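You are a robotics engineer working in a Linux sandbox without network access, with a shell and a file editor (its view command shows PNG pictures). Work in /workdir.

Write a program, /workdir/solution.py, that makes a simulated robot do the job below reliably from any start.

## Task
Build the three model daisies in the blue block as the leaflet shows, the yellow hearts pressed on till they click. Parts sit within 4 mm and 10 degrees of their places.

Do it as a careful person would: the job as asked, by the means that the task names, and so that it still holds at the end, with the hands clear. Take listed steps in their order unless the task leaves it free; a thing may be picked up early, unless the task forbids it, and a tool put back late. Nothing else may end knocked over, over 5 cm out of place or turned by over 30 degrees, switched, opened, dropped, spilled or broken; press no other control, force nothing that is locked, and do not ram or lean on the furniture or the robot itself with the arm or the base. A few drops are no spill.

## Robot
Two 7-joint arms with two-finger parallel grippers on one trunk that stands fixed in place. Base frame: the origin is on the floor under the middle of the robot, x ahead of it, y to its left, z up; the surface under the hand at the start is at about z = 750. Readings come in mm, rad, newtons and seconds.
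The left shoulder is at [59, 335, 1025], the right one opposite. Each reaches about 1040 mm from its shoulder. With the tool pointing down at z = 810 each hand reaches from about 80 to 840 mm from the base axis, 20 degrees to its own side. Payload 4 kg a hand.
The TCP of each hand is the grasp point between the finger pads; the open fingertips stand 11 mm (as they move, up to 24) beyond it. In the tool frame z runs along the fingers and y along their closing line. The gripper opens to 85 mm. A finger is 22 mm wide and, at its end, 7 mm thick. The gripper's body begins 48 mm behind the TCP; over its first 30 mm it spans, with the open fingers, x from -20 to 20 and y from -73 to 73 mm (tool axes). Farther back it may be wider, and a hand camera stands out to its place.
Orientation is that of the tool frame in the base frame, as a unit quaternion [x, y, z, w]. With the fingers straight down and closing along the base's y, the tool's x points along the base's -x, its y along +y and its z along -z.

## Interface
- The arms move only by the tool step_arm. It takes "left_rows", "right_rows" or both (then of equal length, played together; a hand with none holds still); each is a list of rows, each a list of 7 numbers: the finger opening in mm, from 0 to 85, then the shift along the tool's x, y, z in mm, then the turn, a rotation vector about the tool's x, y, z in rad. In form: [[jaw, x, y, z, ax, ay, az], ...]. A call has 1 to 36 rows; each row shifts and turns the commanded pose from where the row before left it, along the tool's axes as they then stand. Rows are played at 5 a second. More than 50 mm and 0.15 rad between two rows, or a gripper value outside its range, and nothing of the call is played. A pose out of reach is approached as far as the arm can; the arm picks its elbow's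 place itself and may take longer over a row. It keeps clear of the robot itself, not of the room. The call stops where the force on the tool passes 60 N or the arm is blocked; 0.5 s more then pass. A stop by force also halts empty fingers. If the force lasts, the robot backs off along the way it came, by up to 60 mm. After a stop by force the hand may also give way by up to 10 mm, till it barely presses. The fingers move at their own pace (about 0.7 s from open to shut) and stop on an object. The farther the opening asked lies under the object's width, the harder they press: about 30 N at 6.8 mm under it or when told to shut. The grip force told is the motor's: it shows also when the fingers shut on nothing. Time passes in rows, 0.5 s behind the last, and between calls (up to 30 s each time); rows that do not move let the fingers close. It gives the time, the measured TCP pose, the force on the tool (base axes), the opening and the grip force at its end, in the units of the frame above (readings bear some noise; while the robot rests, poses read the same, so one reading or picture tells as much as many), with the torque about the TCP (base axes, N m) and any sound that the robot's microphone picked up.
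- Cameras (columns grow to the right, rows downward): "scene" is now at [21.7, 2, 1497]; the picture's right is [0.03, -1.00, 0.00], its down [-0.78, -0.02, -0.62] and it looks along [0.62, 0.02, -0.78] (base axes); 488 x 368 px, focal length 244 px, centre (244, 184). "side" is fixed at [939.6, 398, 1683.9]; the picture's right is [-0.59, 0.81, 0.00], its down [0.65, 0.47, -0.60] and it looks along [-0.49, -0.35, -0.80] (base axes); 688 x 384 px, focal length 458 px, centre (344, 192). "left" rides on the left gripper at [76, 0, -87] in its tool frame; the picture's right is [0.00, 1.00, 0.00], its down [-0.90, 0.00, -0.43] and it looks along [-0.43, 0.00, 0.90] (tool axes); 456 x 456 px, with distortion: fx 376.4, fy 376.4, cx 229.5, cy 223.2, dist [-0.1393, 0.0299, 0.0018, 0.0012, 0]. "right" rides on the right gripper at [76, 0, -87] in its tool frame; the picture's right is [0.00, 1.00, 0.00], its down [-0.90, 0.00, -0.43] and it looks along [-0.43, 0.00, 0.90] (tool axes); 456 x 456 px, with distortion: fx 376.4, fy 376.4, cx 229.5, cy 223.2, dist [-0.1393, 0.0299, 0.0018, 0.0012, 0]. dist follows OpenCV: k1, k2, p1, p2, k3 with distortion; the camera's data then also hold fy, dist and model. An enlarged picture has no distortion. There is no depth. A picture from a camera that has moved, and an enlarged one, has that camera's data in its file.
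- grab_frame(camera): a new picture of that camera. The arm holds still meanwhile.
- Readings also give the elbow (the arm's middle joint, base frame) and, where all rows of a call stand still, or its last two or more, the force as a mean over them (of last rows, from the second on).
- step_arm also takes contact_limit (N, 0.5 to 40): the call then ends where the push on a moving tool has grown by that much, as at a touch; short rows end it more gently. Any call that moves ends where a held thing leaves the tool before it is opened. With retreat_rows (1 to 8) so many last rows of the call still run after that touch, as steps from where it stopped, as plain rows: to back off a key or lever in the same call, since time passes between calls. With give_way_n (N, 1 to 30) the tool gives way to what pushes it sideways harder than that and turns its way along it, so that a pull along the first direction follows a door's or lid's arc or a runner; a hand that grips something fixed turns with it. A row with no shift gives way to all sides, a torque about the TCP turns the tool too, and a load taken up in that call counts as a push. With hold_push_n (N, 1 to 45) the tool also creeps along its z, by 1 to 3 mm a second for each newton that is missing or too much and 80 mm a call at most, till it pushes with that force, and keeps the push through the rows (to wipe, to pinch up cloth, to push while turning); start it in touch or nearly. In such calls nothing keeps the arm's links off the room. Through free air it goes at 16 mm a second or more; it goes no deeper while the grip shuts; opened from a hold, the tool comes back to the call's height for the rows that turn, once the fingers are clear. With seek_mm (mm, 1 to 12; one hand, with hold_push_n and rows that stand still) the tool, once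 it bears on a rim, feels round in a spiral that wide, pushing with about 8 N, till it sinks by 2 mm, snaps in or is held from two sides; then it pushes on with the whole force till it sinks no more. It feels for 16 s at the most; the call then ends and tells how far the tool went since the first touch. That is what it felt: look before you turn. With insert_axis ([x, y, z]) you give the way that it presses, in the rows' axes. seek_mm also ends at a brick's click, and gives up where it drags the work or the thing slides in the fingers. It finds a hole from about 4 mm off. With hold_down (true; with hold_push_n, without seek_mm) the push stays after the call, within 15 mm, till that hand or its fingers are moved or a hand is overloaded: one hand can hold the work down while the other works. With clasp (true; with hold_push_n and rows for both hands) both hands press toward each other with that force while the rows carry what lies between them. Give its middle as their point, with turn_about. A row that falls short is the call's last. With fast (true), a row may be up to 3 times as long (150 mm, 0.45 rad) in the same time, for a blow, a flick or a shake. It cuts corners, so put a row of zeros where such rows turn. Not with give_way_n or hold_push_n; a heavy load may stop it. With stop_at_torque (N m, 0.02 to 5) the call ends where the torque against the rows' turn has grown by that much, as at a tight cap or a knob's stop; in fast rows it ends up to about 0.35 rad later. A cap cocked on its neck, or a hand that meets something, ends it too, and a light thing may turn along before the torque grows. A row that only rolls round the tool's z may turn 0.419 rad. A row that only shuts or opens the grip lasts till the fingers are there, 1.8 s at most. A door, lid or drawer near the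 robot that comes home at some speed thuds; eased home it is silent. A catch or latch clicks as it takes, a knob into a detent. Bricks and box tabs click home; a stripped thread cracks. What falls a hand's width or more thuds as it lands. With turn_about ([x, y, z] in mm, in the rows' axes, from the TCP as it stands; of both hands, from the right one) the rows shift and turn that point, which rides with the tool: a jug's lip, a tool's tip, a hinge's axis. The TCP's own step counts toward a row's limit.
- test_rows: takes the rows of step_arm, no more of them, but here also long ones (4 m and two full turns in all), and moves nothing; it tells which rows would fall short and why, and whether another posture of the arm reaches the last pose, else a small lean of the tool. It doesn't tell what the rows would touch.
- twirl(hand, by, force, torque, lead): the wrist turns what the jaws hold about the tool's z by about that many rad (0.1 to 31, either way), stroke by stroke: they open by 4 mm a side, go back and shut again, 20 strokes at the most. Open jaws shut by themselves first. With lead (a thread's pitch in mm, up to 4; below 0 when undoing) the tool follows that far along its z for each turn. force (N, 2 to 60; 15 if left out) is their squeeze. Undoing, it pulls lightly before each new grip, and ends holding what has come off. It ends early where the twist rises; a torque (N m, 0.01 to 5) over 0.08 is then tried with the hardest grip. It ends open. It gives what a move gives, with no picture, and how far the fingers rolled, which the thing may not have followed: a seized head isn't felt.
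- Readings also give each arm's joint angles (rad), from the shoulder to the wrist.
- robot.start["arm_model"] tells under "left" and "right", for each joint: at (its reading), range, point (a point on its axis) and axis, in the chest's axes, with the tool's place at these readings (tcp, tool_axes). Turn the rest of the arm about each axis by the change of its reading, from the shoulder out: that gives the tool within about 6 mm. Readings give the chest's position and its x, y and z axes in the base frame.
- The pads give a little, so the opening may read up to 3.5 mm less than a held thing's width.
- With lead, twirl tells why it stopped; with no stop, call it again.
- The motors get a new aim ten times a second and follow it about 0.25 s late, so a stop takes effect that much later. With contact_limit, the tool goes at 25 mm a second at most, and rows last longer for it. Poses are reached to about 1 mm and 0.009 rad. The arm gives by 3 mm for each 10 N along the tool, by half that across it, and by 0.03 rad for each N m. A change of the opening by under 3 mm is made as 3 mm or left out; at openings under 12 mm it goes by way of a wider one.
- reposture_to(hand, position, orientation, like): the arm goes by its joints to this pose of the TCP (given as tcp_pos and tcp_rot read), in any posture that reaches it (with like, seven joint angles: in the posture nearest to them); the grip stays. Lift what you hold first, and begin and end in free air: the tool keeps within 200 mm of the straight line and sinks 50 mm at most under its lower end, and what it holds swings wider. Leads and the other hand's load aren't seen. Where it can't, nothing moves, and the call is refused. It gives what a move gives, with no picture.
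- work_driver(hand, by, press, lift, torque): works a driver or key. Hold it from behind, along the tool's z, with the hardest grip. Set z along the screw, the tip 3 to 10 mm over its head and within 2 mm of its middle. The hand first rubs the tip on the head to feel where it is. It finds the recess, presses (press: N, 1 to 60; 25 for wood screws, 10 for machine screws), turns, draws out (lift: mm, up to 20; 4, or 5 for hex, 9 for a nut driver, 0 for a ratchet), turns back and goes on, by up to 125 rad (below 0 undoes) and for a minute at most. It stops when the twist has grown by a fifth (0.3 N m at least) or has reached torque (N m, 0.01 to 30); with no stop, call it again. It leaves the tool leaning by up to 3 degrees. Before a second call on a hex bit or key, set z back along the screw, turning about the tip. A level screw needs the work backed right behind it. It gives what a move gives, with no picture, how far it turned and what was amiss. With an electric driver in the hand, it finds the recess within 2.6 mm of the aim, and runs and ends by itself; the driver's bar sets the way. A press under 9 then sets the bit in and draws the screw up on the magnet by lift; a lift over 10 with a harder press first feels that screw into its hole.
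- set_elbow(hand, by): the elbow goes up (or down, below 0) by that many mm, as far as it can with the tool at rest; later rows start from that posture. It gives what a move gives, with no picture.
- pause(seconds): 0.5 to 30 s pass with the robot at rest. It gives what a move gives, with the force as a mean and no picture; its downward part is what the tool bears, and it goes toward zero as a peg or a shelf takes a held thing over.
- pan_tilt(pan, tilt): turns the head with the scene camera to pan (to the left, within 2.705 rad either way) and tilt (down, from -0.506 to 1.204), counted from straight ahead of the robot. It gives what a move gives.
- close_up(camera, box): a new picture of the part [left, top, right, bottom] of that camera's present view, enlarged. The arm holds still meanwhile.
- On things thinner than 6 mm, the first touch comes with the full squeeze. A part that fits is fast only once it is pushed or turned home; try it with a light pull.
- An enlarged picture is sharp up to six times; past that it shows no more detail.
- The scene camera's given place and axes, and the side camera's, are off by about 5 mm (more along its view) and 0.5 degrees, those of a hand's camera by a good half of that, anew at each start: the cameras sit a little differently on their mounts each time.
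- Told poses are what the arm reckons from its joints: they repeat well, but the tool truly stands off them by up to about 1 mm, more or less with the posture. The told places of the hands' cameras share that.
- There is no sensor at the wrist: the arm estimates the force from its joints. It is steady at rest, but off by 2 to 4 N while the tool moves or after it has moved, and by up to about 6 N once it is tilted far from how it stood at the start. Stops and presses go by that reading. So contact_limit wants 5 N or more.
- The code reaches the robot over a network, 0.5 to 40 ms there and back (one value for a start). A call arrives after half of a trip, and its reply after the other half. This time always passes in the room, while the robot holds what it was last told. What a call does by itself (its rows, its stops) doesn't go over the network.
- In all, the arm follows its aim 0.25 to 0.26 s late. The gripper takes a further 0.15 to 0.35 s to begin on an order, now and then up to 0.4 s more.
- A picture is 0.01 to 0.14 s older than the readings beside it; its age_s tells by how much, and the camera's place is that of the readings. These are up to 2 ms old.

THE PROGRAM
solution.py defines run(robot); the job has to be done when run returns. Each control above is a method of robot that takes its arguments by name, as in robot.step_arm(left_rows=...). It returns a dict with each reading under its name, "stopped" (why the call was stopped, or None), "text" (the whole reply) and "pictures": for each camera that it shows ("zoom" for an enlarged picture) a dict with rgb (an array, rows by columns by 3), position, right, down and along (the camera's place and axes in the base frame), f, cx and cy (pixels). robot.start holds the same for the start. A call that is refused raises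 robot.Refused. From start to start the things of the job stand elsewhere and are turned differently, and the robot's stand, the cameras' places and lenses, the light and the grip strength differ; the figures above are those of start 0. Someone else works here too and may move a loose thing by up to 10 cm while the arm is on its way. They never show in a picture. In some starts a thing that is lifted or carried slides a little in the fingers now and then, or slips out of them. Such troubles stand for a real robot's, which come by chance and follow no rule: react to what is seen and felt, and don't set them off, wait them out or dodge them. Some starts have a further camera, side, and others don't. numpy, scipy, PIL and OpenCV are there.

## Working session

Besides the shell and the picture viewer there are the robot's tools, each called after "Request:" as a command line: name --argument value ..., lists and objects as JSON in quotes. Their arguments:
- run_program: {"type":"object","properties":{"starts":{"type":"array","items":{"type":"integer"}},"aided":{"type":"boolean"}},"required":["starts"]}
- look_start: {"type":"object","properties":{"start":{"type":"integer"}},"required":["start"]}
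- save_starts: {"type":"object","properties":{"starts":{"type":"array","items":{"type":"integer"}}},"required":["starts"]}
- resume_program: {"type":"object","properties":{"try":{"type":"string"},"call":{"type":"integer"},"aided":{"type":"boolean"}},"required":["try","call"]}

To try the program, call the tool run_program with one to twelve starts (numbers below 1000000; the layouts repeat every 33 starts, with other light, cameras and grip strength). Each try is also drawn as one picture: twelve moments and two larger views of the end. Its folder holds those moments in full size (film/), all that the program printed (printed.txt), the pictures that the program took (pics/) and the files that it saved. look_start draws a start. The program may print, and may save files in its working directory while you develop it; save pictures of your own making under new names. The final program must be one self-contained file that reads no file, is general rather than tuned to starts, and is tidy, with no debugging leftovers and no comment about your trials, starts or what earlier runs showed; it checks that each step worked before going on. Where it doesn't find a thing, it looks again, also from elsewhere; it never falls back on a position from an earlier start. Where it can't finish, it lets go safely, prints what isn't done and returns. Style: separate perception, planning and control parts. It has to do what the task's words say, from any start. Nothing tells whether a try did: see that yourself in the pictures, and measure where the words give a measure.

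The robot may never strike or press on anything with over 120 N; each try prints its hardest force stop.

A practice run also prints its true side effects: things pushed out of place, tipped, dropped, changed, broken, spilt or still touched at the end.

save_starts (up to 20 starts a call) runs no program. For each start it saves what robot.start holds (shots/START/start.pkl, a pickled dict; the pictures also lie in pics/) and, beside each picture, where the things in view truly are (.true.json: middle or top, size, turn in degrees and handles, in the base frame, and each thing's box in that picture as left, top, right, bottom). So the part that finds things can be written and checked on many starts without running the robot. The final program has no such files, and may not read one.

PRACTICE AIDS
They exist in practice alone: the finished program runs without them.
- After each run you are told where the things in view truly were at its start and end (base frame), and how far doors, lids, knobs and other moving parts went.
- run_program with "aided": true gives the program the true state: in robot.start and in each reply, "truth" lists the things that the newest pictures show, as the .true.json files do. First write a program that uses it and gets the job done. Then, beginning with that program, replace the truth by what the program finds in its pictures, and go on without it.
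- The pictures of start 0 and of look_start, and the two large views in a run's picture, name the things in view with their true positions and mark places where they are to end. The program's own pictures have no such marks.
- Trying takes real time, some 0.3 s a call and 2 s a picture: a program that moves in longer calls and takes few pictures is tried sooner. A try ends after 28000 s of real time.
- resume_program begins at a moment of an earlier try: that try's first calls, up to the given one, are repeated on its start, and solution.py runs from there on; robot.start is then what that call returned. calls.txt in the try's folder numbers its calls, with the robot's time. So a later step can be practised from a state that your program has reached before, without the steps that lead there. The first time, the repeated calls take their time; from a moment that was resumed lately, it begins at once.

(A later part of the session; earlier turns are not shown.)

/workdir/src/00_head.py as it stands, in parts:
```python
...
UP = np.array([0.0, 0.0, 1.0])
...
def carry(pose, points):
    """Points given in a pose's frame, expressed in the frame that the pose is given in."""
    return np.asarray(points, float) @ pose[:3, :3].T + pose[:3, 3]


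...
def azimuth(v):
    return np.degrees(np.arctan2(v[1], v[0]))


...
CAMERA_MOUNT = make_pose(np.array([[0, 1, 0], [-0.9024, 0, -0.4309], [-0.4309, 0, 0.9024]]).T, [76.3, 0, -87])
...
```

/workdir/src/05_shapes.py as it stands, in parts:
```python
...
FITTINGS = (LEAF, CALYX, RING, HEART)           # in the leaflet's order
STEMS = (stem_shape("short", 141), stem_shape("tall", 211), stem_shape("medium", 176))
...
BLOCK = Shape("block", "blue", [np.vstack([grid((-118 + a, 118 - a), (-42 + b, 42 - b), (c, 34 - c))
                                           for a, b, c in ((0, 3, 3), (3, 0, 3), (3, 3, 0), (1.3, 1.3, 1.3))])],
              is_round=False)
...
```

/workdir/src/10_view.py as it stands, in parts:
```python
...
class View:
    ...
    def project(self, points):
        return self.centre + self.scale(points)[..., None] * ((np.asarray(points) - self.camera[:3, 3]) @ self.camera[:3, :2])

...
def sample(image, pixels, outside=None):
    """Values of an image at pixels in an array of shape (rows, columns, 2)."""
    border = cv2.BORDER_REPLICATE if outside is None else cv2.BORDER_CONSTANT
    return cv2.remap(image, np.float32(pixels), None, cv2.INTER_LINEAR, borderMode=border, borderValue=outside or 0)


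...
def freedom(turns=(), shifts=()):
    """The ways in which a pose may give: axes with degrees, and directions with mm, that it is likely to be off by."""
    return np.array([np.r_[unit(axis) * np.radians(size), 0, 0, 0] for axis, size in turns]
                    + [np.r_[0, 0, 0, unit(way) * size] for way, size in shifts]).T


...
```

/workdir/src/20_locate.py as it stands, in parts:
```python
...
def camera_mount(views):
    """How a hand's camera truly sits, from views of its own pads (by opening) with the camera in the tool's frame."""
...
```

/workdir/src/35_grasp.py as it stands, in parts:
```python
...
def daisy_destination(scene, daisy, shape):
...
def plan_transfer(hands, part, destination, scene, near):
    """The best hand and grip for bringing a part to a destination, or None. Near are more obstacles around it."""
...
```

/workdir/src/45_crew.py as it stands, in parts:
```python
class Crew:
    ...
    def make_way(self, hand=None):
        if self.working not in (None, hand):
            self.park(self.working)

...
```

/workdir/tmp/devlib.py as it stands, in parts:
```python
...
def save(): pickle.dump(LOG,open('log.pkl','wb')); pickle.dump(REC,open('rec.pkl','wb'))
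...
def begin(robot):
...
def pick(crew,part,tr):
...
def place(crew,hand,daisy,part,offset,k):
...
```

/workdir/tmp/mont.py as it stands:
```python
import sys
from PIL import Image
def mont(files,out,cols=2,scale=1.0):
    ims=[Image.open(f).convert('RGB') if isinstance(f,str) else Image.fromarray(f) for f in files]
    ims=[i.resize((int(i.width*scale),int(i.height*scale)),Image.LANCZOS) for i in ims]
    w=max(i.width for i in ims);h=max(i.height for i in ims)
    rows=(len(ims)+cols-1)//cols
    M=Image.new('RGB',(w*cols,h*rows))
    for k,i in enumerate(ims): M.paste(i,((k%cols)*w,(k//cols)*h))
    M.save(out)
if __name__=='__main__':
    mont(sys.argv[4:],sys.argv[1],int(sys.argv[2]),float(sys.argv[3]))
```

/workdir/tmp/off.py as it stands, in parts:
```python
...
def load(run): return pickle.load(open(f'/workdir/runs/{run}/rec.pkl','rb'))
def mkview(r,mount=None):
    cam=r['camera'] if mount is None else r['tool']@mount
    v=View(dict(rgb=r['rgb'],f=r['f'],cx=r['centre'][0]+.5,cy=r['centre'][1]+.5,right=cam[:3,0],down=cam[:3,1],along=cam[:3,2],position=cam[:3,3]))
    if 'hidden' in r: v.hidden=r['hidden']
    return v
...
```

```bash
cd /workdir && cat src/40_control.py src/45_crew.py tmp/devlib.py tmp/dev2.py tmp/off.py tmp/truth.py tmp/t.py build.sh; ls runs
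```

```text
# ======================================================================================================
# Control
# ======================================================================================================

SAFE_Z = 1090.0          # a hand this high is over everything on the table


class Link:
    """The line to the robot; it keeps the newest readings and the sounds heard."""

    def __init__(self, robot):
        self.robot = robot
        self.readings = dict(robot.start)
        self.clicks = 0

    def call(self, name, **arguments):
        try:
            reply = getattr(self.robot, name)(**arguments)
        except self.robot.Refused as refusal:
            raise Setback(f"{name} was refused: {refusal}") from refusal
        self.readings.update(reply)
        self.clicks += sum(line.count("click") for line in reply["text"].splitlines() if line.startswith("heard"))
        return reply

    def close_up(self, camera, box):
        return self.call("close_up", camera=camera, box=[int(round(b)) for b in box])["pictures"]["zoom"]


class Hand:
    """One arm with its gripper and camera."""

    def __init__(self, link, side):
        self.link, self.side = link, side
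        self.kinematics = Kinematics(link.readings, side)
        self.lens = link.readings["pictures"][side]
        self.mount = CAMERA_MOUNT
        self.aim = self.pose
        self.jaw = 85.0
        self.load = self.load_pose = None

    def _reading(self, name):
        return np.array(self.link.readings[f"{self.side}_{name}"], float)

    @property
    def pose(self):
        return make_pose(Rotation.from_quat(self._reading("tcp_rot")).as_matrix(), self._reading("tcp_pos"))

    @property
    def joints(self):
        return self._reading("joint angles")

    @property
    def width(self):
        return float(self._reading("width"))

    @property
    def force(self):
        return self._reading("force")

    @property
    def body(self):
        return Body.of_hand(self.width, self.load, self.load_pose)

    def play(self, poses, **options):
        """Step through tool poses. Returns why the robot stopped early, or None."""
        for first in range(0, len(poses), 36):
            rows = []
            for pose in poses[first:first + 36]:
                step = inverse(self.aim) @ pose
                rows.append([self.jaw, *step[:3, 3].tolist(), *Rotation.from_matrix(step[:3, :3]).as_rotvec().tolist()])
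                self.aim = pose
            stopped = self.link.call("step_arm", **{f"{self.side}_rows": rows}, **options)["stopped"]
            if stopped:
                self.aim = self.pose
                return stopped
        return None

    @property
    def lag(self):
        return np.linalg.norm(self.pose[:3, 3] - self.aim[:3, 3])

    def follow(self, corners, shift=ROW_SHIFT):
        """Run along a route, slow down and come to rest."""
        stations = np.vstack([corners[:1], along_route(corners, shift)])
        ending = stations[-2] + np.array([[0.6], [0.9], [1.0], [1.0]]) * (stations[-1] - stations[-2])
        stopped = self.play(list(to_poses(np.vstack([stations[1:-1], ending]))))
        for _ in range(2):
            if not stopped and self.lag > 3:
                self.rest()
        if stopped or self.lag > 6:
            self.aim = self.pose
            raise Setback(f"the {self.side} hand: {stopped or 'it fell short of its pose'}")

    def trim(self, goal):
        """Make up for the arm's sag, till the tool stands at the goal."""
        for _ in range(3):
            error = goal[:3, 3] - self.pose[:3, 3]
            if np.linalg.norm(error[:2]) < 0.35:
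                break
            self.play([moved(self.aim, 0.9 * error)] * 3)

    def line_to(self, goal):
        start = to_station(self.aim)
        return np.array([start, near_twist(to_station(goal), start[5])])

    def glide(self, goal, shift=15.0):
        """A short straight move."""
        self.follow(self.line_to(goal), shift)

    def feel(self, goal, limit, shift=2.5):
        """A slow straight move that ends at a touch. Returns whether it touched."""
        stopped = self.play(list(to_poses(along_route(self.line_to(goal), shift))), contact_limit=limit)
        if stopped and "as much as was asked" not in stopped:
            raise Setback(f"the {self.side} hand: {stopped}")
        return bool(stopped)

    def rest(self):
        self.play([self.aim] * 3)

    def reposture(self, pose, joints):
        self.link.call("reposture_to", hand=self.side, position=pose[:3, 3].tolist(),
                       orientation=Rotation.from_matrix(pose[:3, :3]).as_quat().tolist(), like=joints.tolist())
        self.aim = self.pose

    def set_jaw(self, opening):
        if abs(opening - self.jaw) > 0.5:
            self.jaw = float(opening)
            self.rest()

    def view(self, target=None, half=None):
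        """A picture of the space within half mm of a target, or of all that the camera sees."""
        camera = self.pose @ self.mount
        size = self.lens["rgb"].shape[0]
        box = (0, 0, size, size)
        if target is not None:
            local = carry(inverse(camera), target)
            offset = local[:2] / max(local[2], 1.0)
            middle = self.lens["f"] * offset * (1 + self.lens["dist"][0] * min(offset @ offset, 0.8))
            reach = np.clip(self.lens["f"] * half / max(local[2], 1.0), size / 12, size / 2)
            middle = np.clip(middle + (self.lens["cx"], self.lens["cy"]), reach, size - reach)
            box = (*(middle - reach), *(middle + reach))
        return View(self.link.close_up(self.side, box), camera)


class Crew:
    """Both arms in the scene. One works while the other waits at its own side."""

    def __init__(self, link, scene):
        self.link, self.scene = link, scene
        self.hands = [Hand(link, "left"), Hand(link, "right")]
        self.working = None

    def nearest(self, point):
        return self.hands[0 if point[1] > 0 else 1]

    def other(self, hand):
        return self.hands[hand is self.hands[0]]

    def obstacles(self, hand):
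        other = self.other(hand)
        return np.vstack([self.scene.obstacles(), arm_balls(other.kinematics, other.joints)])

    def _route(self, hand, goal):
        return find_route(hand.kinematics, hand.joints, hand.aim, goal, hand.body, self.obstacles(hand))

    def park(self, hand):
        """Take a hand out of the way and out of the head camera's view, into its usual posture."""
        home = hand.kinematics.forward(PARK_JOINTS[None])[0][0]
        route = self._route(hand, home) if self.scene.block else None
        if route is None:
            hand.glide(moved(hand.aim, max(0.0, SAFE_Z - hand.aim[2, 3]) * UP), 30)
            route = self._route(hand, home)
        if route is not None:
            hand.follow(route)
        if route is None or np.abs(hand.joints - PARK_JOINTS).max() > 0.5:
            hand.reposture(home, PARK_JOINTS)
        self.working = None

    def make_way(self, hand=None):
        if self.working not in (None, hand):
            self.park(self.working)

    def travel(self, hand, goal):
        self.make_way(hand)
        route = self._route(hand, goal)
        if route is None and self.working:
            self.park(hand)
            route = self._route(hand, goal)
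        if route is None:
            raise Setback(f"the {hand.side} hand finds no way to {goal[:3, 3].round()}")
        self.working = hand
        hand.follow(route)

    def go_look(self, hand, target, slant, distance, yaws=None, pitch=0.0):
        """Bring a hand's camera to a view of the target. Returns the yaw that it looks along."""
        self.make_way(hand)
        choices = list(itertools.islice(viewpoints(hand, target, slant, distance, self.obstacles(hand), yaws, pitch), 3))
        if not choices:
            raise Setback(f"the {hand.side} hand has no view of {target.round()}")
        pose, yaw = next((c for c in choices if self._route(hand, c[0]) is not None), choices[0])
        self.travel(hand, pose)
        return yaw

    def head_views(self):
        """Enlarged pictures of the whole work area from the head."""
        self.make_way()
        self.link.call("pan_tilt", pan=0.0, tilt=1.05)
        picture = self.link.call("grab_frame", camera="scene")["pictures"]["scene"]
        whole = View(picture)
        height, width = whole.rgb.shape[:2]
        pixels = whole.project(grid((150, 820), (-570, 570), [BOARD_Z]))
        low, high = np.maximum(pixels.min(0), 0), np.minimum(pixels.max(0), (width, height))
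        size = max((high - low) / (width, height)) / 2.9 * np.array([width, height])
        corners = grid(*(np.linspace(a, b - s, int(np.ceil((b - a) / s))) for a, b, s in zip(low, high, size)))
        return [View(self.link.close_up("scene", (*corner, *(corner + size)))) for corner in corners]


import pickle, traceback, time
exec(open('/workdir/tmp/truth.py').read())
np.set_printoptions(precision=2,suppress=True,linewidth=200)
REC=[]; LOG=[]; TRUTH={}
_call=Link.call
def call(self,name,**a):
    r=_call(self,name,**a)
    if r.get('truth'): self.truth=r['truth']['things'] if isinstance(r['truth'],dict) else r['truth']
    extra=[l for l in r['text'].split('\n') if l.startswith('heard') or 'leant' in l or 'seek' in l or 'felt' in l]
    if name=='step_arm': LOG.append((len(LOG),r['clock'],r['stopped'],{k:r[k] for k in r if k.startswith(('left_','right_'))}))
    if extra: print('    TEXT',extra)
    return r
Link.call=call
def rec(tag,hand,view,**k):
    REC.append(dict(tag=tag,side=hand.side if hand else None,rgb=view.rgb,f=view.f,centre=view.centre,camera=view.camera,tool=hand.pose if hand else None,width=hand.width if hand else None,truth=getattr(LINK,'truth',None),**k)); return view
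def save(): pickle.dump(LOG,open('log.pkl','wb')); pickle.dump(REC,open('rec.pkl','wb'))
def true_of(shape,near):
    c=[p for p in map(truth_part,LINK.truth) if p and p.shape is shape]
    return min(c,key=lambda p:np.linalg.norm(p.middle-near)) if c else None
def begin(robot):
    global LINK
    LINK=link=Link(robot); crew=Crew(link,Scene())
    for h in crew.hands: h.glide(moved(h.aim,max(0,SAFE_Z-h.aim[2,3])*UP),30)
    for h in crew.hands:
        crew.park(h); print(h.side,'parked',h.joints)
        for jaw in (0,40):
            h.set_jaw(jaw); rec('fingers',h,h.view(carry(h.pose,(11,0,5)),24 if jaw==0 else 36))
    things={}
    vs=crew.head_views()
    for v in vs: rec('head',None,v)
    link.call('grab_frame',camera='scene')
    crew.scene=truth_scene(link.truth); print('loose',len(crew.scene.loose))
    return link,crew,crew.scene
def inspect(crew,part,hand=None):
    sh=part.shape; hand=hand or crew.nearest(part.middle); hand.set_jaw(85)
    half=min(sh.height*0.62,200) if sh in STEMS else sh.radius+22
    yaw=crew.go_look(hand,part.middle,0,215 if sh in STEMS else 175)
    rec('top',hand,hand.view(part.middle,half),name=sh.name,guess=part.pose)
    yaws=None
    if sh is LEAF or sh in STEMS:
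        a=azimuth(part.pose[:3,0 if sh is LEAF else 2]); yaws=[a+s+d for s in (90,270) for d in (-40,-20,0,20,40)]
    try: crew.go_look(hand,part.middle,45,215 if sh in STEMS else 185,yaws)
    except Setback as e:
        print('  ',e); return
    rec('oblique',hand,hand.view(part.middle,half if sh in STEMS else sh.radius+10),name=sh.name,guess=part.pose)
def look_block(crew,hand):
    b=crew.scene.block; hand.set_jaw(85)
    for slant,yaws in ((5,None),(40,range(-60,61,20))):
        crew.go_look(hand,b.middle,slant,290,yaws,pitch=5); rec('block',hand,hand.view(b.middle,150),guess=b.pose)
def look_stem(crew,hand,daisy,tag,pitch,z=-12):
    tip=carry(daisy.parts[0].pose,(daisy.stem.height+z)*UP)
    yaw=crew.go_look(hand,tip,42,190,pitch=pitch)
    rec(tag,hand,hand.view(tip,38),stem=daisy.stem.name,n=len(daisy.parts),guess=daisy.parts[0].pose)
    yaw2=crew.go_look(hand,tip,42,190,[yaw+s*d for s in (1,-1) for d in (60,75,90,105,120)],pitch=pitch)
    rec(tag,hand,hand.view(tip,38),stem=daisy.stem.name,n=len(daisy.parts),guess=daisy.parts[0].pose)
    print('   stem views',yaw,yaw2)
def load_views(hand,tag):
    sh=hand.load; P=hand.pose@hand.load_pose
    if sh in STEMS:
        for z in (18,np.mean(sh.bands[0])-28): rec(tag,hand,hand.view(carry(P,z*UP),26),name=sh.name,load_pose=hand.load_pose)
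    else: rec(tag,hand,hand.view(carry(P,sh.middle),min(sh.radius+8,38)),name=sh.name,load_pose=hand.load_pose)
def pick(crew,part,tr):
    hand=tr.hand; sh=part.shape
    crew.make_way(hand); hand.set_jaw(sh.width+OPENING)
    grip=part.pose@inverse(tr.load_pose); up=way_up(grip)
    crew.travel(hand,moved(grip,HOVER*up))
    rec('hover',hand,hand.view(carry(part.pose,np.mean(sh.bands[0])*UP),45 if sh in STEMS else sh.radius+10),name=sh.name,guess=part.pose)
    hand.glide(moved(grip,22*up))
    if hand.feel(grip,9,4): print('   TOUCH at pick',hand.pose[:3,3]-grip[:3,3],hand.force)
    hand.rest(); err=hand.pose[:3,3]-grip[:3,3]
    hand.load_pose=inverse(hand.pose)@part.pose; hand.load_pose[1,3]=0
    hand.set_jaw(max(0,sh.width-7)); hand.load=sh; crew.scene.loose.remove(part)
    up_=tr.load_pose[:3,2]
    print(f'  picked {sh.name} {hand.side} tilt {np.degrees(np.arctan2(up_[0],-up_[2])):.0f} err',err,'w',hand.width,'F',hand.force)
    load_views(hand,'gripped')
    hand.glide(moved(hand.aim,45*UP))
def report(hand,goal,tag):
    P=hand.pose@hand.load_pose
    print(f'   {tag}: off',P[:3,3]-goal[:3,3],'F',hand.force,'w',hand.width)
    return P[2,3]-goal[2,3]
def update_stem(daisy):
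    t=true_of(daisy.stem,daisy.parts[0].middle)
    if t is None: return
    foot=daisy.hole[:3,3]
    axis=unit(np.array(t.truth['centre'])-foot); axis=turn(np.cross(UP,axis)+1e-9,min(1.6,angle_between(UP,axis)))@UP
    daisy.parts[0].pose=make_pose(swing(UP,axis),foot)
    print('   stem truth',t.truth['centre'],t.truth['tilt'],t.truth['foot_top_z'],'vs',carry(daisy.hole,daisy.stem.middle))
def place(crew,hand,daisy,part,offset,k):
    sc=crew.scene; sh=part.shape
    dest=daisy_destination(sc,daisy,sh)
    if sh not in STEMS:
        try: look_stem(crew,hand,daisy,'stem',18); update_stem(daisy)
        except Setback as e: print('   ',e)
    pl=best_placement(hand,sh,hand.load_pose,dest,sc,part)[1]
    goal=pl@hand.load_pose
    pl=moved(pl,offset)
    crew.travel(hand,moved(pl,dest.rise*UP)); load_views(hand,'held')
    t=true_of(sh,carry(hand.pose@hand.load_pose,sh.middle))
    if t: print('   held truth-minus-belief',np.array(t.truth['centre'])-carry(hand.pose@hand.load_pose,sh.middle),'tilt',t.truth['tilt'])
    report(hand,goal,'hover')
    near=moved(pl,(dest.rise-6)*UP); hand.glide(near,2.5); report(hand,goal,'near'); hand.trim(near); report(hand,goal,'trimmed')
    touched=hand.feel(moved(hand.aim,-(dest.rise-1)*UP),8,2.0)
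    h=report(hand,goal,f'feel {touched}')
    if h>3 and sh is not HEART or h>8:
        down=(hand.aim[:3,:3].T@-UP).tolist()
        r=LINK.call('step_arm',**{hand.side+'_rows':[[hand.jaw,0,0,0,0,0,0]]*3},hold_push_n=9,seek_mm=4,insert_axis=down); hand.aim=hand.pose
        print('   SEEK',r['stopped'],[l for l in r['text'].split('\n') if not l.startswith(('left','right','chest','head','clock','truth'))][:4])
        h=report(hand,goal,'seek')
        if h>3:
            touched=hand.feel(moved(hand.aim,-(h+5)*UP),8,2.0); h=report(hand,goal,f'feel {touched}')
    if sh is HEART and k==0:
        for i in range(6):
            hand.play([moved(hand.aim,-d*UP) for d in (1,2,2,2)]); report(hand,goal,'press')
            if LINK.clicks or hand.force[2]>35: break
    load_views(hand,'seated')
    hand.set_jaw(sh.width+OPENING); hand.load=None
    part.pose=goal if sh in STEMS else make_pose(goal[:3,:3],daisy.seat(sh)[:3,3]); daisy.parts.append(part)
    if sh in STEMS: hand.glide(moved(hand.aim,-45*hand.aim[:3,2]))
    else: hand.glide(moved(hand.aim,(dest.rise+8)*UP))
    rec('after',hand,hand.view(part.middle if sh not in STEMS else carry(goal,sh.height*UP),45),name=sh.name)
    t=true_of(sh,part.middle)
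    if t: print('   END',t.truth['centre'],'yaw',t.truth['yaw'],'tilt',t.truth['tilt'],t.truth['foot_top_z'],'expected',part.middle)
    if sh is HEART and k>0:
        hand.set_jaw(0)
        R=hand.aim[:3,:3]; yaw=azimuth(R[:,1])-90; R=hand_rotation(yaw,12)
        top=carry(part.pose,16*UP); P=make_pose(R,top-R@[-3,0,PAD_TIP])
        crew.travel(hand,moved(P,25*UP)); n=LINK.clicks
        hand.feel(moved(P,-4*UP),7,2); print('   tip touch',hand.pose[:3,3]-P[:3,3],hand.force)
        for i in range(7):
            hand.play([moved(hand.aim,-d*UP) for d in (1,2,2,2)]); print('   tip press',hand.pose[:3,3]-P[:3,3],hand.force)
            if LINK.clicks>n or hand.force[2]>42: break
        hand.glide(moved(hand.aim,40*UP))
        rec('after',hand,hand.view(part.middle,45),name=sh.name)
        t=true_of(sh,part.middle)
        if t: print('   END',t.truth['centre'],'tilt',t.truth['tilt'],t.truth['foot_top_z'])

def run(robot):
    try:
        link,crew,sc=begin(robot)
        for hand in crew.hands:
            parts=[p for p in sc.loose if crew.nearest(p.middle) is hand]
            chosen=[]
            for sh in (STEMS[0],)+FITTINGS:
                c=sorted([p for p in parts if p.shape is sh],key=lambda p:-p.truth['tilt']-abs(p.truth['foot_top_z'][0]-762))
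                chosen+=c[:1]+[p for p in c[1:] if p.truth['tilt']>3]
            for p in chosen:
                try: inspect(crew,p,hand)
                except Setback as e: print(p.shape.name,p.middle,e)
        look_block(crew,crew.hands[1])
    except Exception: traceback.print_exc()
    save()
# offline helpers
import sys,pickle,json,time,glob; sys.path.insert(0,'/workdir'); sys.path.insert(0,'/workdir/tmp')
exec(''.join(open(f).read() for f in sorted(glob.glob('/workdir/src/[0-9]*.py'))))
from mont import mont
exec(open('/workdir/tmp/truth.py').read())
np.set_printoptions(precision=2,suppress=True,linewidth=200)
SH={s.name:s for s in STEMS+FITTINGS+(BLOCK,)}
def load(run): return pickle.load(open(f'/workdir/runs/{run}/rec.pkl','rb'))
def mkview(r,mount=None):
    cam=r['camera'] if mount is None else r['tool']@mount
    v=View(dict(rgb=r['rgb'],f=r['f'],cx=r['centre'][0]+.5,cy=r['centre'][1]+.5,right=cam[:3,0],down=cam[:3,1],along=cam[:3,2],position=cam[:3,3]))
    if 'hidden' in r: v.hidden=r['hidden']
    return v
def draw(v,shape,pose,gain=1.0,img=None,k=2,col=(255,0,255)):
    im=cv2.resize(np.uint8(np.clip(v.rgb*gain,0,255)),None,fx=k,fy=k,interpolation=cv2.INTER_CUBIC) if img is None else img
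    if img is None and v.hidden.any():
        for c in cv2.findContours(v.hidden,cv2.RETR_LIST,cv2.CHAIN_APPROX_NONE)[0]: cv2.polylines(im,[c*k],True,(255,128,0),1)
    for P,N,c in expected_edges(shape,pose,v):
        for p in v.project(P): cv2.circle(im,tuple(np.int32(((p+.5)*k-.5)*8)),8,col if c!='dark' else (0,255,255),-1,shift=3)
    return im
def true_near(r,shape,near):
    c=[p for p in map(truth_part,r['truth'] or []) if p and p.shape is shape]
    return min(c,key=lambda p:np.linalg.norm(p.middle-near)) if c else None
# dev helpers: truth -> poses
def truth_part(t):
    name=t['name']
    shape=BLOCK if 'block' in name else next((s for s in STEMS if s.name.split()[0] in name and 'stem' in name),None) or next((s for s in FITTINGS if s.name in name),None)
    if shape is None: return None
    R=turn(UP,t['yaw'])
    if shape is BLOCK and R[1,0]<0: R=turn(UP,t['yaw']+180)
    if shape in STEMS and t['tilt']>45: R=turn(UP,t['yaw']-90)@turn([0,1,0],90)
    elif shape not in STEMS and t['tilt']>45: R=R@turn([0,1,0],t['tilt'])
    p=Part(shape,make_pose(R,np.array(t['centre'])-R@shape.middle)); p.truth=t
    return p
def leaflet_balls(foot,yaw):
    P=make_pose(turn(UP,yaw),foot)
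    g=grid(span(0,280,18),span(-205,205,18))
    return balls(carry(P,np.c_[g[:,0]*0.454+4,g[:,1],g[:,0]*0.891]),14)
def truth_scene(things):
    sc=Scene()
    for t in things:
        p=truth_part(t)
        if p is None: continue
        if p.shape is BLOCK: sc.block=p
        else: sc.loose.append(p)
    stems=[p for p in sc.loose if p.shape in STEMS]
    yaw=np.mean([azimuth(p.pose[:3,2])+90 for p in stems])
    mid=next(p for p in stems if 'medium' in p.shape.name).middle
    rests=[]
    for p in stems:
        for d in (36,114):
            c=carry(p.pose,(p.shape.height-d)*UP); F=make_pose(turn(UP,yaw),[c[0],c[1],762])
            rests.append(balls(carry(F,grid((-10,-5,5,10),(-2,2),(8,15))),3))
    sc.fixtures['rests']=np.vstack(rests)
    b=sc.block.pose[:3,3]
    sc.fixtures['leaflet']=leaflet_balls(b+heading(yaw)*75,yaw)
    F=make_pose(turn(UP,yaw),[mid[0],mid[1],762])
    sc.board=carry(F,[(-110,-300,0),(-110,300,0),(250,300,0),(250,-300,0)])
    return sc
exec(open('/workdir/tmp/off.py').read())
RUNS=[f'010_start{s}' for s in (0,4,9,12,18,19)]+['009_start14']
ims=[]
for run in RUNS:
    R=load(run); vs=[mkview(r) for r in R if r['tag']=='head']
    T={}
    for r in R:
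        if r['tag']=='head':
            for t in r['truth']: T[(t['name'],*t['centre'])]=truth_part(t)
    t0=time.time()
    oh=Overhead(vs,WORK_AREA); block=spot_block(oh,vs); board,wood=spot_board(oh,block); lf=spot_leaflet(oh,vs,board,wood)
    parts=spot_parts(vs,WORK_AREA,[carry(lf.pose,LEAFLET.points)])
    tb=next(p for p in T.values() if p and p.shape is BLOCK); sh=tb.middle-block.middle
    print(run,'block err',-sh,round(azimuth(block.pose[:3,0])-azimuth(tb.pose[:3,0]),1),'board',board.pose[:3,3]+sh,board.shape.bounds[1],round(azimuth(board.pose[:3,0]),1),'wood %.2f'%wood,'leaflet',lf.pose[:3,3]+sh,round(azimuth(lf.pose[:3,0]),1),'%.1fs'%(time.time()-t0))
    out=[]
    for p in parts:
        c=[np.linalg.norm((q.middle-p.middle-sh)[:2]) for q in T.values() if q and q.shape is p.shape]
        out.append(f'{p.shape.name[:3]}:{min(c,default=999):.0f}')
    print('   ',len(parts),' '.join(out))
    v=vs[2]; im=draw(v,LEAFLET,lf.pose); draw(v,BLOCK,block.pose,img=im); ims.append(im)
mont(ims[:3],'/workdir/tmp/m.png',3,0.6)
#!/bin/bash
cd /workdir; cat src/[0-9]*.py $@ > solution.py; python3 -c "import ast;ast.parse(open('solution.py').read())"
002_start0
003_start0
004_start0
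005_start0
006_start0
007_start0
008_start0
009_start14
010_start0
010_start12
010_start18
010_start19
010_start4
010_start9
```

```bash
cd /workdir && cat > tmp/dev1.py <<'EOF'

def run(robot):
    try:
        link,crew,sc=begin(robot)
        for i in range(5):
            for k,daisy in enumerate([sc.daisies[0],sc.daisies[2]]):
                sh=daisy.stem if i==0 else FITTINGS[i-1]
                dest=daisy_destination(sc,daisy,sh)
                cands=[p for p in sc.loose if p.shape is sh and (sh in STEMS or p.truth['tilt']<4)]
                opts=[(plan_transfer(crew.hands,p,dest,sc,np.zeros((0,4))),p) for p in cands]
                opts=[o for o in opts if o[0]]
                if not opts: print('no option',sh.name); continue
                tr,part=min(opts,key=lambda o:o[0].cost)
                print(sh.name,k,'cost %.1f'%tr.cost,'clock',link.readings['clock'])
                pick(crew,part,tr)
                place(crew,tr.hand,daisy,part,np.zeros(3),k)
                save()
        crew.make_way()
    except Exception: traceback.print_exc()
    save()
EOF
./build.sh tmp/devlib.py tmp/dev1.py; python3 -c "
import json,glob
for s in (1,2,14,16,17):
    f=sorted(glob.glob(f'shots/{s}/pics/*scene*.true.json'))[0]
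    t=json.load(open(f)); t=t['things'] if isinstance(t,dict) else t
    print(s,[(x['name'][:5],x['centre'],x['tilt']) for x in t][:22])
" | cut -c1-900
```

```text
1 [('stone', [645.0, 20.0, 779.0], 0), ('short', [454.0, -13.0, 778.0], 90), ('daisy', [531.0, 324.0, 769.0], 0), ('daisy', [574.0, 173.0, 768.0], 0), ('daisy', [445.0, -185.0, 768.0], 0), ('tall ', [544.0, 22.0, 778.0], 90), ('daisy', [477.0, 143.0, 769.0], 0), ('daisy', [591.0, 233.0, 768.0], 0), ('daisy', [560.0, -165.0, 768.0], 0), ('mediu', [499.0, 4.0, 778.0], 90), ('daisy', [649.0, 354.0, 769.0], 0), ('daisy', [656.0, 236.0, 768.0], 0), ('daisy', [726.0, -242.0, 768.0], 0), ('daisy', [575.0, -279.0, 770.0], 0), ('daisy', [429.0, -304.0, 770.0], 0), ('daisy', [478.0, -304.0, 770.0], 0)]
2 [('stone', [452.0, -87.0, 779.0], 0), ('short', [254.0, -63.0, 778.0], 90), ('daisy', [457.0, 173.0, 769.0], 0), ('daisy', [351.0, 150.0, 768.0], 0), ('daisy', [269.0, -379.0, 768.0], 0), ('tall ', [344.0, -28.0, 778.0], 90), ('daisy', [226.0, 212.0, 769.0], 0), ('daisy', [310.0, 103.0, 768.0], 0), ('daisy', [214.0, -251.0, 768.0], 0), ('mediu', [299.0, -46.0, 778.0], 90), ('daisy', [436.0, 296.0, 769.0], 0), ('daisy', [262.0, 72.0, 768.0], 0), ('daisy', [473.0, -299.0, 768.0], 0), ('daisy', [331.0, -316.0, 770.0], 0), ('daisy', [192.0, -361.0, 758.0], 0), ('daisy', [298.0, -249.0, 770.0], 0)]
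14 [('stone', [645.0, 20.0, 779.0], 0), ('short', [454.0, -13.0, 778.0], 90), ('daisy', [439.0, 359.0, 769.0], 0), ('daisy', [718.0, 255.0, 768.0], 0), ('daisy', [524.0, -154.0, 768.0], 0), ('tall ', [544.0, 22.0, 778.0], 90), ('daisy', [584.0, 291.0, 769.0], 0), ('daisy', [458.0, 236.0, 768.0], 0), ('daisy', [618.0, -314.0, 768.0], 0), ('mediu', [499.0, 4.0, 778.0], 90), ('daisy', [420.0, 128.0, 769.0], 0), ('daisy', [501.0, 211.0, 768.0], 0), ('daisy', [666.0, -157.0, 768.0], 0), ('daisy', [460.0, -279.0, 770.0], 0), ('daisy', [540.0, -321.0, 770.0], 0), ('daisy', [406.0, -138.0, 770.0], 0)]
16 [('stone', [545.0, -80.0, 779.0], 0), ('short', [354.0, -113.0, 778.0], 90), ('daisy', [314.0, 233.0, 769.0], 0), ('daisy', [448.0, 265.0, 768.0], 0), ('daisy', [362.0, -291.0, 768.0], 0), ('tall ', [444.0, -78.0, 778.0], 90), ('daisy', [316.0, 41.0, 769.0], 0), ('daisy', [360.0, 307.0, 755.0], 0), ('daisy', [460.0, -265.0, 768.0], 0), ('mediu', [399.0, -96.0, 778.0], 90), ('daisy', [571.0, 258.0, 769.0], 0), ('daisy', [514.0, 154.0, 768.0], 0), ('daisy', [595.0, -381.0, 768.0], 0), ('daisy', [384.0, -403.0, 770.0], 0), ('daisy', [355.0, -215.0, 770.0], 0), ('daisy', [498.0, -364.0, 770.0], 0)]
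17 [('stone', [600.0, 101.0, 779.0], 0), ('short', [404.0, 87.0, 778.0], 90), ('daisy', [509.0, 406.0, 769.0], 0), ('daisy', [376.0, 210.0, 768.0], 0), ('daisy', [387.0, -90.0, 768.0], 0), ('tall ', [494.0, 122.0, 778.0], 90), ('daisy', [529.0, 483.0, 757.0], 0), ('daisy', [364.0, 388.0, 768.0], 0), ('daisy', [491.0, -228.0, 768.0], 0), ('mediu', [449.0, 104.0, 778.0], 90), ('daisy', [414.0, 307.0, 769.0], 0), ('daisy', [637.0, 455.0, 768.0], 0), ('daisy', [679.0, -140.0, 768.0], 0), ('daisy', [343.0, 22.0, 758.0], 0), ('daisy', [472.0, -9.0, 770.0], 0), ('daisy', [343.0, -20.0, 758.0], 0)]
```

View /workdir/start0/pics/000_scene.png

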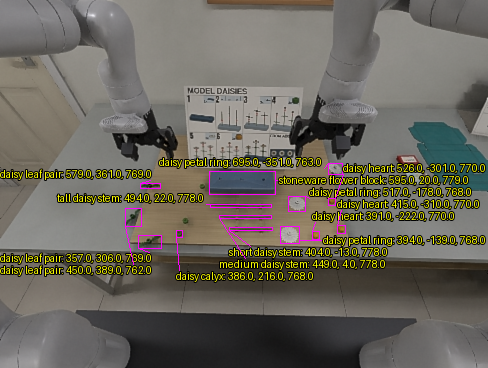

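Request:
run_program --starts '[14,16]' --aided true

```text
start 14: the program ran to its end; ended at 137 s after 85 calls; force stops 0; side effects: dz leaf2 is still touched; picture: runs/011_start14/film.png
truly, at the start (base frame, mm): stoneware flower block middle [645.0, 20.0, 779.0], turned -90.0 degrees; short daisy stem middle [454.0, -13.0, 778.0], turned 0.0 degrees; daisy leaf pair middle [439.0, 359.0, 769.0], turned -131.0 degrees; daisy calyx middle [718.0, 255.0, 768.0], turned 102.0 degrees; daisy petal ring middle [524.0, -154.0, 768.0], turned -175.0 degrees; tall daisy stem middle [544.0, 22.0, 778.0], turned 0.0 degrees; daisy leaf pair middle [584.0, 291.0, 769.0], turned 173.0 degrees; daisy calyx middle [458.0, 236.0, 768.0], turned 4.0 degrees; daisy petal ring middle [618.0, -314.0, 768.0], turned 123.0 degrees; medium daisy stem middle [499.0, 4.0, 778.0], turned 0.0 degrees; daisy leaf pair middle [420.0, 128.0, 769.0], turned -48.0 degrees; daisy calyx middle [501.0, 211.0, 768.0], turned 168.0 degrees; daisy petal ring middle [666.0, -157.0, 768.0], turned -114.0 degrees; daisy heart middle [460.0, -279.0, 770.0], turned -163.0 degrees; daisy heart middle [540.0, -321.0, 770.0], turned 113.0 degrees; daisy heart middle [406.0, -138.0, 770.0], turned 60.0 degrees
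truly, at the end (base frame, mm): stoneware flower block middle [645.0, 20.0, 779.0], turned -90.0 degrees; short daisy stem middle [645.0, 100.0, 839.0], turned 31.0 degrees; daisy leaf pair middle [439.0, 359.0, 769.0], turned -131.0 degrees; daisy calyx middle [718.0, 255.0, 768.0], turned 102.0 degrees; daisy petal ring middle [524.0, -154.0, 768.0], turned -175.0 degrees; tall daisy stem middle [544.0, 21.0, 778.0], turned 0.0 degrees; daisy leaf pair middle [584.0, 291.0, 769.0], turned 173.0 degrees; daisy calyx middle [458.0, 236.0, 768.0], turned 4.0 degrees; daisy petal ring middle [618.0, -314.0, 768.0], turned 123.0 degrees; medium daisy stem middle [645.0, -60.0, 856.0], turned 15.0 degrees; daisy leaf pair middle [645.0, 104.0, 1000.0], turned 80.0 degrees; daisy calyx middle [501.0, 211.0, 768.0], turned 168.0 degrees; daisy petal ring middle [666.0, -157.0, 768.0], turned -114.0 degrees; daisy heart middle [460.0, -279.0, 770.0], turned -163.0 degrees; daisy heart middle [540.0, -321.0, 770.0], turned 113.0 degrees; daisy heart middle [406.0, -138.0, 770.0], turned 60.0 degrees
left parked [-0.7   0.12 -0.06  1.58  0.01  1.44  0.74]
right parked [-0.69  0.12 -0.04  1.58  0.    1.44  0.75]
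loose 15
short stem 0 cost 2.8 clock 26.4
  picked short stem left tilt -55 err [-0.6  -0.61  0.5 ] w 6.8 F [ 2.5 -0.9  0.4]
   held truth-minus-belief [0.35 0.16 1.1 ] tilt 0
   hover: off [-0.31 -0.32 38.9 ] F [-0.2  0.1 -0.4] w 6.8
   near: off [-0.11 -0.72 33.  ] F [ 0.   0.3 -1. ] w 6.8
   trimmed: off [-0.21  0.88 33.8 ] F [ 0.4  0.6 -1.2] w 6.8
   feel True: off [ 0.15  0.99 -0.65] F [0.6 1.7 2. ] w 6.8
   END [645.0, 100.0, 839.0] yaw 31.0 tilt 0 [768.0, 909.0] expected [645.  98. 839.]
medium stem 1 cost 3.4 clock 63.1
  picked medium stem left tilt -65 err [-0.4  -0.5   1.41] w 6.8 F [ 2.5 -1.3  0.5]
   held truth-minus-belief [ 0.06 -0.35  0.03] tilt 0
   hover: off [-0.21 -0.08 40.47] F [ 0.7 -0.3 -0.8] w 6.8
   near: off [-0.11 -0.18 34.37] F [ 0.6  0.  -1.1] w 6.8
   trimmed: off [-0.01 -0.28 33.47] F [ 0.7 -0.1 -1.3] w 6.8
   feel False: off [ 0.24 -1.84 -0.05] F [-0.8  1.2  5.3] w 6.8
   END [645.0, -62.0, 857.0] yaw 15.0 tilt 1 [768.0, 945.0] expected [645.  -58.  856.5]
leaf pair 0 cost 1.7 clock 100.2
  picked leaf pair right tilt 33 err [-0.8   0.41  0.42] w 13.9 F [-0.8 -0.6  0.3]
   stem views 20 80.0
Traceback (most recent call last):
  File "solution.py", line 1402, in run
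    place(crew,tr.hand,daisy,part,np.zeros(3),k)
    ~~~~~^^^^^^^^^^^^^^^^^^^^^^^^^^^^^^^^^^^^^^^
  File "solution.py", line 1343, in place
    try: look_stem(crew,hand,daisy,'stem',18); update_stem(daisy)
                                               ~~~~~~~~~~~^^^^^^^
  File "solution.py", line 1335, in update_stem
    foot=daisy.hole[:3,3]
         ^^^^^^^^^^
AttributeError: 'Daisy' object has no attribute 'hole'

start 16: the program ran to its end; ended at 86 s after 53 calls; force stops 0; side effects: none; picture: runs/011_start16/film.png
truly, at the start (base frame, mm): stoneware flower block middle [545.0, -80.0, 779.0], turned -90.0 degrees; short daisy stem middle [354.0, -113.0, 778.0], turned 0.0 degrees; daisy leaf pair middle [314.0, 233.0, 769.0], turned 50.0 degrees; daisy calyx middle [448.0, 265.0, 768.0], turned 164.0 degrees; daisy petal ring middle [362.0, -291.0, 768.0], turned -113.0 degrees; tall daisy stem middle [444.0, -78.0, 778.0], turned 0.0 degrees; daisy leaf pair middle [316.0, 41.0, 769.0], turned -59.0 degrees; daisy calyx middle [360.0, 307.0, 755.0], turned 132.0 degrees; daisy petal ring middle [460.0, -265.0, 768.0], turned -90.0 degrees; medium daisy stem middle [399.0, -96.0, 778.0], turned 0.0 degrees; daisy leaf pair middle [571.0, 258.0, 769.0], turned 152.0 degrees; daisy calyx middle [514.0, 154.0, 768.0], turned -177.0 degrees; daisy petal ring middle [595.0, -381.0, 768.0], turned 34.0 degrees; daisy heart middle [384.0, -403.0, 770.0], turned -54.0 degrees; daisy heart middle [355.0, -215.0, 770.0], turned 116.0 degrees; daisy heart middle [498.0, -364.0, 770.0], turned 149.0 degrees
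truly, at the end (base frame, mm): stoneware flower block middle [546.0, -78.0, 779.0], turned -90.0 degrees; short daisy stem middle [545.0, 1.0, 839.0], turned -55.0 degrees; daisy leaf pair middle [314.0, 233.0, 769.0], turned 50.0 degrees; daisy calyx middle [448.0, 265.0, 768.0], turned 164.0 degrees; daisy petal ring middle [362.0, -291.0, 768.0], turned -113.0 degrees; tall daisy stem middle [444.0, -78.0, 778.0], turned 0.0 degrees; daisy leaf pair middle [316.0, 41.0, 769.0], turned -59.0 degrees; daisy calyx middle [360.0, 307.0, 755.0], turned 132.0 degrees; daisy petal ring middle [460.0, -265.0, 768.0], turned -90.0 degrees; medium daisy stem middle [399.0, -96.0, 778.0], turned 0.0 degrees; daisy leaf pair middle [571.0, 258.0, 769.0], turned 152.0 degrees; daisy calyx middle [514.0, 154.0, 768.0], turned -177.0 degrees; daisy petal ring middle [595.0, -381.0, 768.0], turned 34.0 degrees; daisy heart middle [384.0, -403.0, 770.0], turned -54.0 degrees; daisy heart middle [355.0, -215.0, 770.0], turned 116.0 degrees; daisy heart middle [498.0, -364.0, 770.0], turned 149.0 degrees
left parked [-0.65  0.12 -0.    1.58 -0.    1.44  0.75]
right parked [-0.68  0.12 -0.03  1.58  0.    1.44  0.75]
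loose 15
short stem 0 cost 3.4 clock 28.7
  picked short stem left tilt -65 err [ 0.3  -0.9   1.11] w 6.6 F [2.7 1.4 1.1]
   held truth-minus-belief [-0.04 -0.28  1.04] tilt 0
   hover: off [ 0.09 -0.97 39.96] F [-1.7 -0.6  0.1] w 6.6
   near: off [ 0.39 -0.87 34.56] F [-1.3 -0.4 -0.7] w 6.6
   trimmed: off [ 0.32  0.15 33.16] F [-1.  -0.4 -1.2] w 6.6
   feel True: off [ 0.45  0.16 24.78] F [-0.9 -0.2 -0.6] w 6.6
   SEEK None ['the left tool went since the first touch: [-0.2, 2.5, -1.3]']
   seek: off [ 1.07  1.78 -1.73] F [3.5 0.4 7.1] w 7.0
   END [545.0, 1.0, 839.0] yaw -55.0 tilt 2 [768.0, 910.0] expected [545.  -2. 839.]
medium stem 1 cost 3.5 clock 79.6
Traceback (most recent call last):
  File "solution.py", line 1401, in run
    pick(crew,part,tr)
    ~~~~^^^^^^^^^^^^^^
  File "solution.py", line 1317, in pick
    crew.travel(hand,moved(grip,HOVER*up))
    ~~~~~~~~~~~^^^^^^^^^^^^^^^^^^^^^^^^^^^
  File "solution.py", line 1226, in travel
    hand.follow(route)
    ~~~~~~~~~~~^^^^^^^
  File "solution.py", line 1126, in follow
    raise Setback(f"the {self.side} hand: {stopped or 'it fell short of its pose'}")
<run_path>.Setback: the left hand: it fell short of its pose
```

```bash
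cd /workdir && tail -32 runs/011_start16/calls.txt | cut -c1-220; python3 -c "
import pickle
L=pickle.load(open('runs/011_start16/log.pkl','rb'))
for i,c,s,d in L[-22:]: print(i,c,s,d['left_tcp_pos'],d['left_force'],d['left_joint angles'])
"
```

```text
22 28.8 s close_up
23 28.8 s close_up
24 28.8 s grab_frame
25 30.4 s step_arm
26 35.5 s step_arm
27 35.6 s close_up
28 37.1 s step_arm
29 38.8 s step_arm
30 39.9 s step_arm
31 41.4 s step_arm
32 41.4 s close_up
33 41.4 s close_up
34 43.1 s step_arm
35 47.6 s step_arm
36 47.6 s close_up
37 47.6 s close_up
38 49.3 s step_arm
39 50.5 s step_arm
40 51.6 s step_arm
41 52.7 s step_arm
42 54.8 s step_arm
43 73.5 s step_arm
44 73.6 s close_up
45 73.6 s close_up
46 75.5 s step_arm
47 77.4 s step_arm
48 78.5 s step_arm
49 79.6 s step_arm
50 79.6 s close_up
51 84.0 s step_arm
52 85.2 s step_arm
53 86.3 s step_arm
9 27.6 None [348.8, 548.6, 1091.6] [2.0, -0.3, -0.1] [-0.654, 0.12, -0.002, 1.583, -0.002, 1.438, 0.749]
10 30.4 None [348.8, 548.6, 1091.6] [2.0, -0.3, -0.1] [-0.654, 0.12, -0.002, 1.583, -0.002, 1.438, 0.749]
11 35.5 None [354.3, -131.7, 832.7] [1.1, 0.2, 0.7] [1.206, 1.072, 0.272, 0.883, -0.019, 1.583, -2.595]
12 37.1 None [354.0, -131.5, 816.2] [1.8, 0.4, 1.2] [1.208, 1.089, 0.271, 0.899, -0.023, 1.55, -2.599]
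13 38.8 None [354.2, -131.9, 794.8] [2.1, 1.1, 1.1] [1.208, 1.117, 0.269, 0.909, -0.028, 1.513, -2.604]
14 39.9 None [354.3, -131.9, 795.2] [2.1, 1.0, 1.2] [1.208, 1.117, 0.269, 0.909, -0.028, 1.511, -2.604]
15 41.4 None [354.5, -131.9, 795.2] [2.7, 1.4, 1.1] [1.208, 1.117, 0.271, 0.909, -0.028, 1.511, -2.604]
16 43.1 None [354.5, -131.6, 840.4] [0.7, 0.0, -0.7] [1.208, 1.061, 0.278, 0.878, -0.023, 1.595, -2.59]
17 47.6 None [540.7, 14.0, 897.8] [-1.7, -0.6, 0.1] [-0.368, 0.953, -0.717, 1.97, -1.606, 0.517, -0.311]
18 49.3 None [541.0, 14.1, 892.4] [-1.3, -0.4, -0.7] [-0.367, 0.965, -0.714, 1.97, -1.62, 0.518, -0.288]
19 50.5 None [541.2, 15.0, 891.1] [-1.0, -0.7, -0.9] [-0.368, 0.969, -0.712, 1.97, -1.618, 0.52, -0.284]
20 51.6 None [540.0, 14.0, 891.0] [-1.0, -0.4, -0.5] [-0.367, 0.969, -0.712, 1.974, -1.627, 0.518, -0.278]
21 52.7 None [541.0, 15.1, 891.0] [-1.0, -0.4, -1.2] [-0.368, 0.969, -0.712, 1.97, -1.618, 0.52, -0.284]
22 54.8 stopped in row 8 (left hand): the force on the tool changed by as much as was asked; the commanded pose now lies on the row's line, as far along as the tool got [541.0, 15.2, 882.6] [-0.9, -0.2, -0.6] [-0.363, 0.988, -0.702, 1.97, -1.637, 0.522, -0.251]
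23 73.5 None [541.0, 17.6, 855.9] [3.5, 0.4, 7.1] [-0.344, 1.051, -0.648, 1.929, -1.557, 0.574, -0.241]
24 75.5 None [541.2, 17.5, 855.9] [-1.2, -0.3, 0.2] [-0.344, 1.051, -0.648, 1.93, -1.562, 0.572, -0.234]
25 77.4 None [528.9, 57.9, 869.4] [-1.0, -1.1, -1.5] [-0.415, 0.983, -0.604, 1.96, -1.403, 0.646, -0.372]
26 78.5 None [528.9, 57.7, 869.3] [-1.1, -1.0, -1.3] [-0.415, 0.983, -0.604, 1.96, -1.403, 0.646, -0.372]
27 79.6 None [528.9, 57.7, 869.4] [-1.0, -1.3, -1.4] [-0.415, 0.983, -0.604, 1.96, -1.403, 0.646, -0.372]
28 84.0 None [391.4, -128.0, 828.4] [1.4, -0.2, 1.2] [1.192, 1.14, 0.424, 0.775, -0.129, 1.639, -2.464]
29 85.2 None [391.5, -128.0, 828.6] [1.5, -0.2, 1.1] [1.19, 1.138, 0.424, 0.777, -0.129, 1.639, -2.464]
30 86.3 None [391.5, -128.0, 828.5] [1.4, -0.3, 1.1] [1.19, 1.138, 0.424, 0.777, -0.129, 1.639, -2.464]
```

View /workdir/runs/011_start16/film.png

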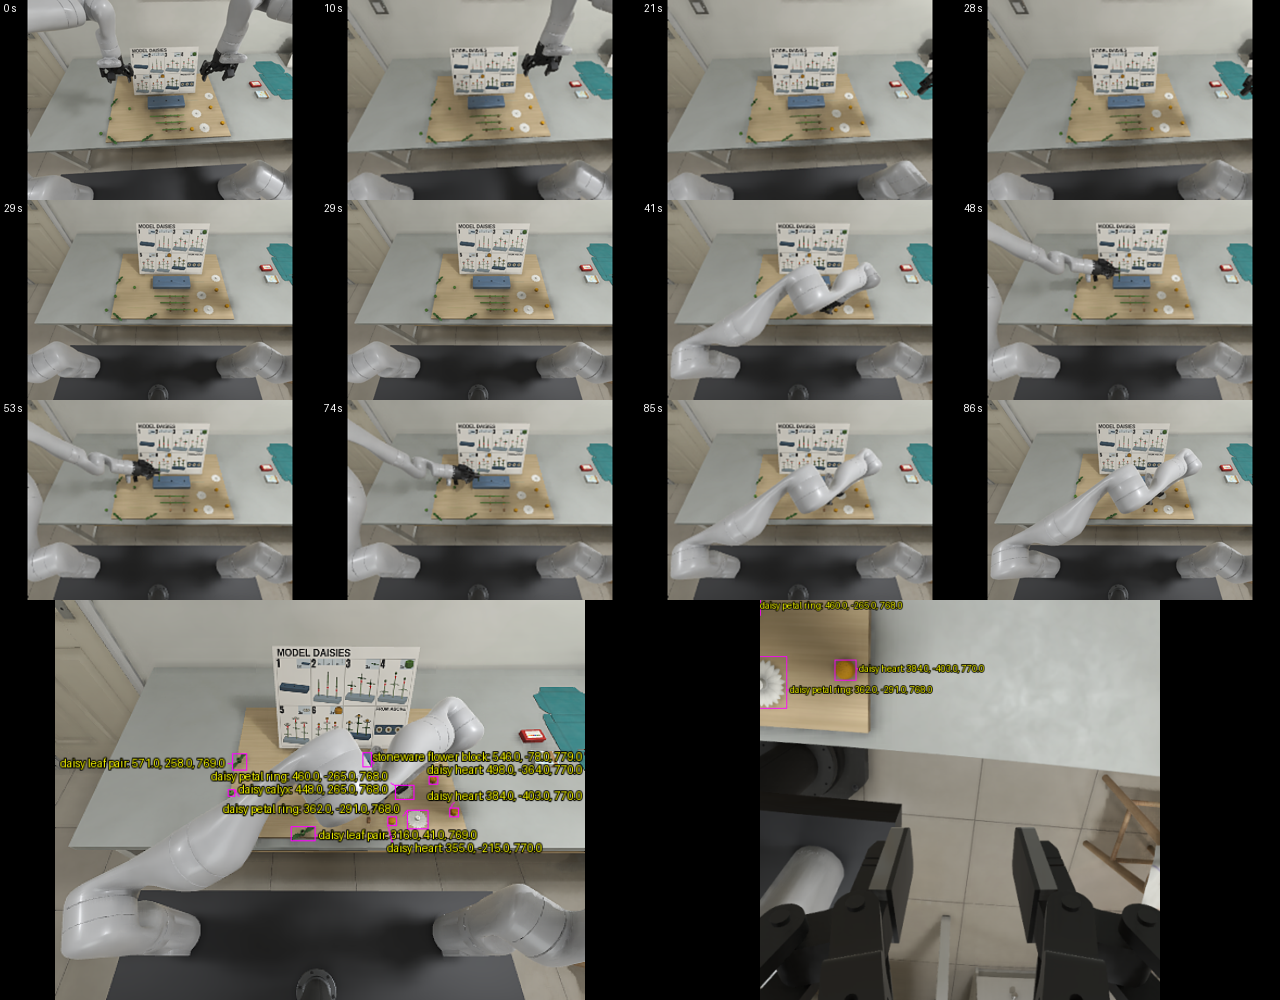

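```bash
cd /workdir && cat > tmp/t3.py <<'EOF'
exec(open('/workdir/tmp/off.py').read())
RUNS=[f'010_start{s}' for s in (0,4,9,12,18,19)]
def mounts(R):
    out={}
    for side in ('left','right'):
        rs=[r for r in R if r['tag']=='fingers' and r['side']==side]
        vs={o:mkview(dict(r,tool=np.eye(4)),CAMERA_MOUNT) for o,r in zip((0.0,40.0),rs)}
        out[side]=camera_mount(vs)
    return out
if __name__=='__main__':
  ims=[]
  for run in RUNS:
    R=load(run); M=mounts(R); pickle.dump(M,open(f'/workdir/runs/{run}/mounts.pkl','wb'))
    rs=[r for r in R if r['tag']=='block']; vs=[mkview(r,M[r['side']]) for r in rs]
    g=rs[0]['guess']
    ways=freedom([(UP,3)],[(w,5) for w in np.eye(3)])
    pose,s=fit([(BLOCK,v) for v in vs],g,g[:3,3],ways,(5,2.5,1.2))
    print(run,'block err',pose[:3,3]-g[:3,3],round(azimuth(pose[:3,0])-azimuth(g[:3,0]),2),'%.2f'%s)
    row=[]
    for v in vs:
        P=carry(pose,np.concatenate([np.stack(np.meshgrid(a+np.arange(-12,12.01,.1),np.arange(-12,12.01,.1),[34]),-1)[:,:,0] for a in (80,0,-80)],1))
        im=sample(v.rgb,v.project(P)).astype(float); im=np.uint8(np.clip(im*150/np.median(im),0,255))
        im[120,:]=255; im[:,120::241]=255
        row.append(im)
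    ims.append(np.hstack(row))
  cv2.imwrite('/workdir/tmp/m.png',np.vstack(ims[:4])[...,::-1])
EOF
python3 tmp/t3.py
```

```text
010_start0 block err [0.34 0.27 0.17] 0.22 0.52
010_start4 block err [ 0.23  1.12 -0.07] 0.18 0.31
010_start9 block err [0.76 0.27 0.49] -0.05 0.37
010_start12 block err [ 0.54 -0.22 -1.91] -0.22 0.47
010_start18 block err [0.59 1.29 0.06] 0.0 0.52
010_start19 block err [ 0.09  0.22 -0.56] -0.04 0.50
```

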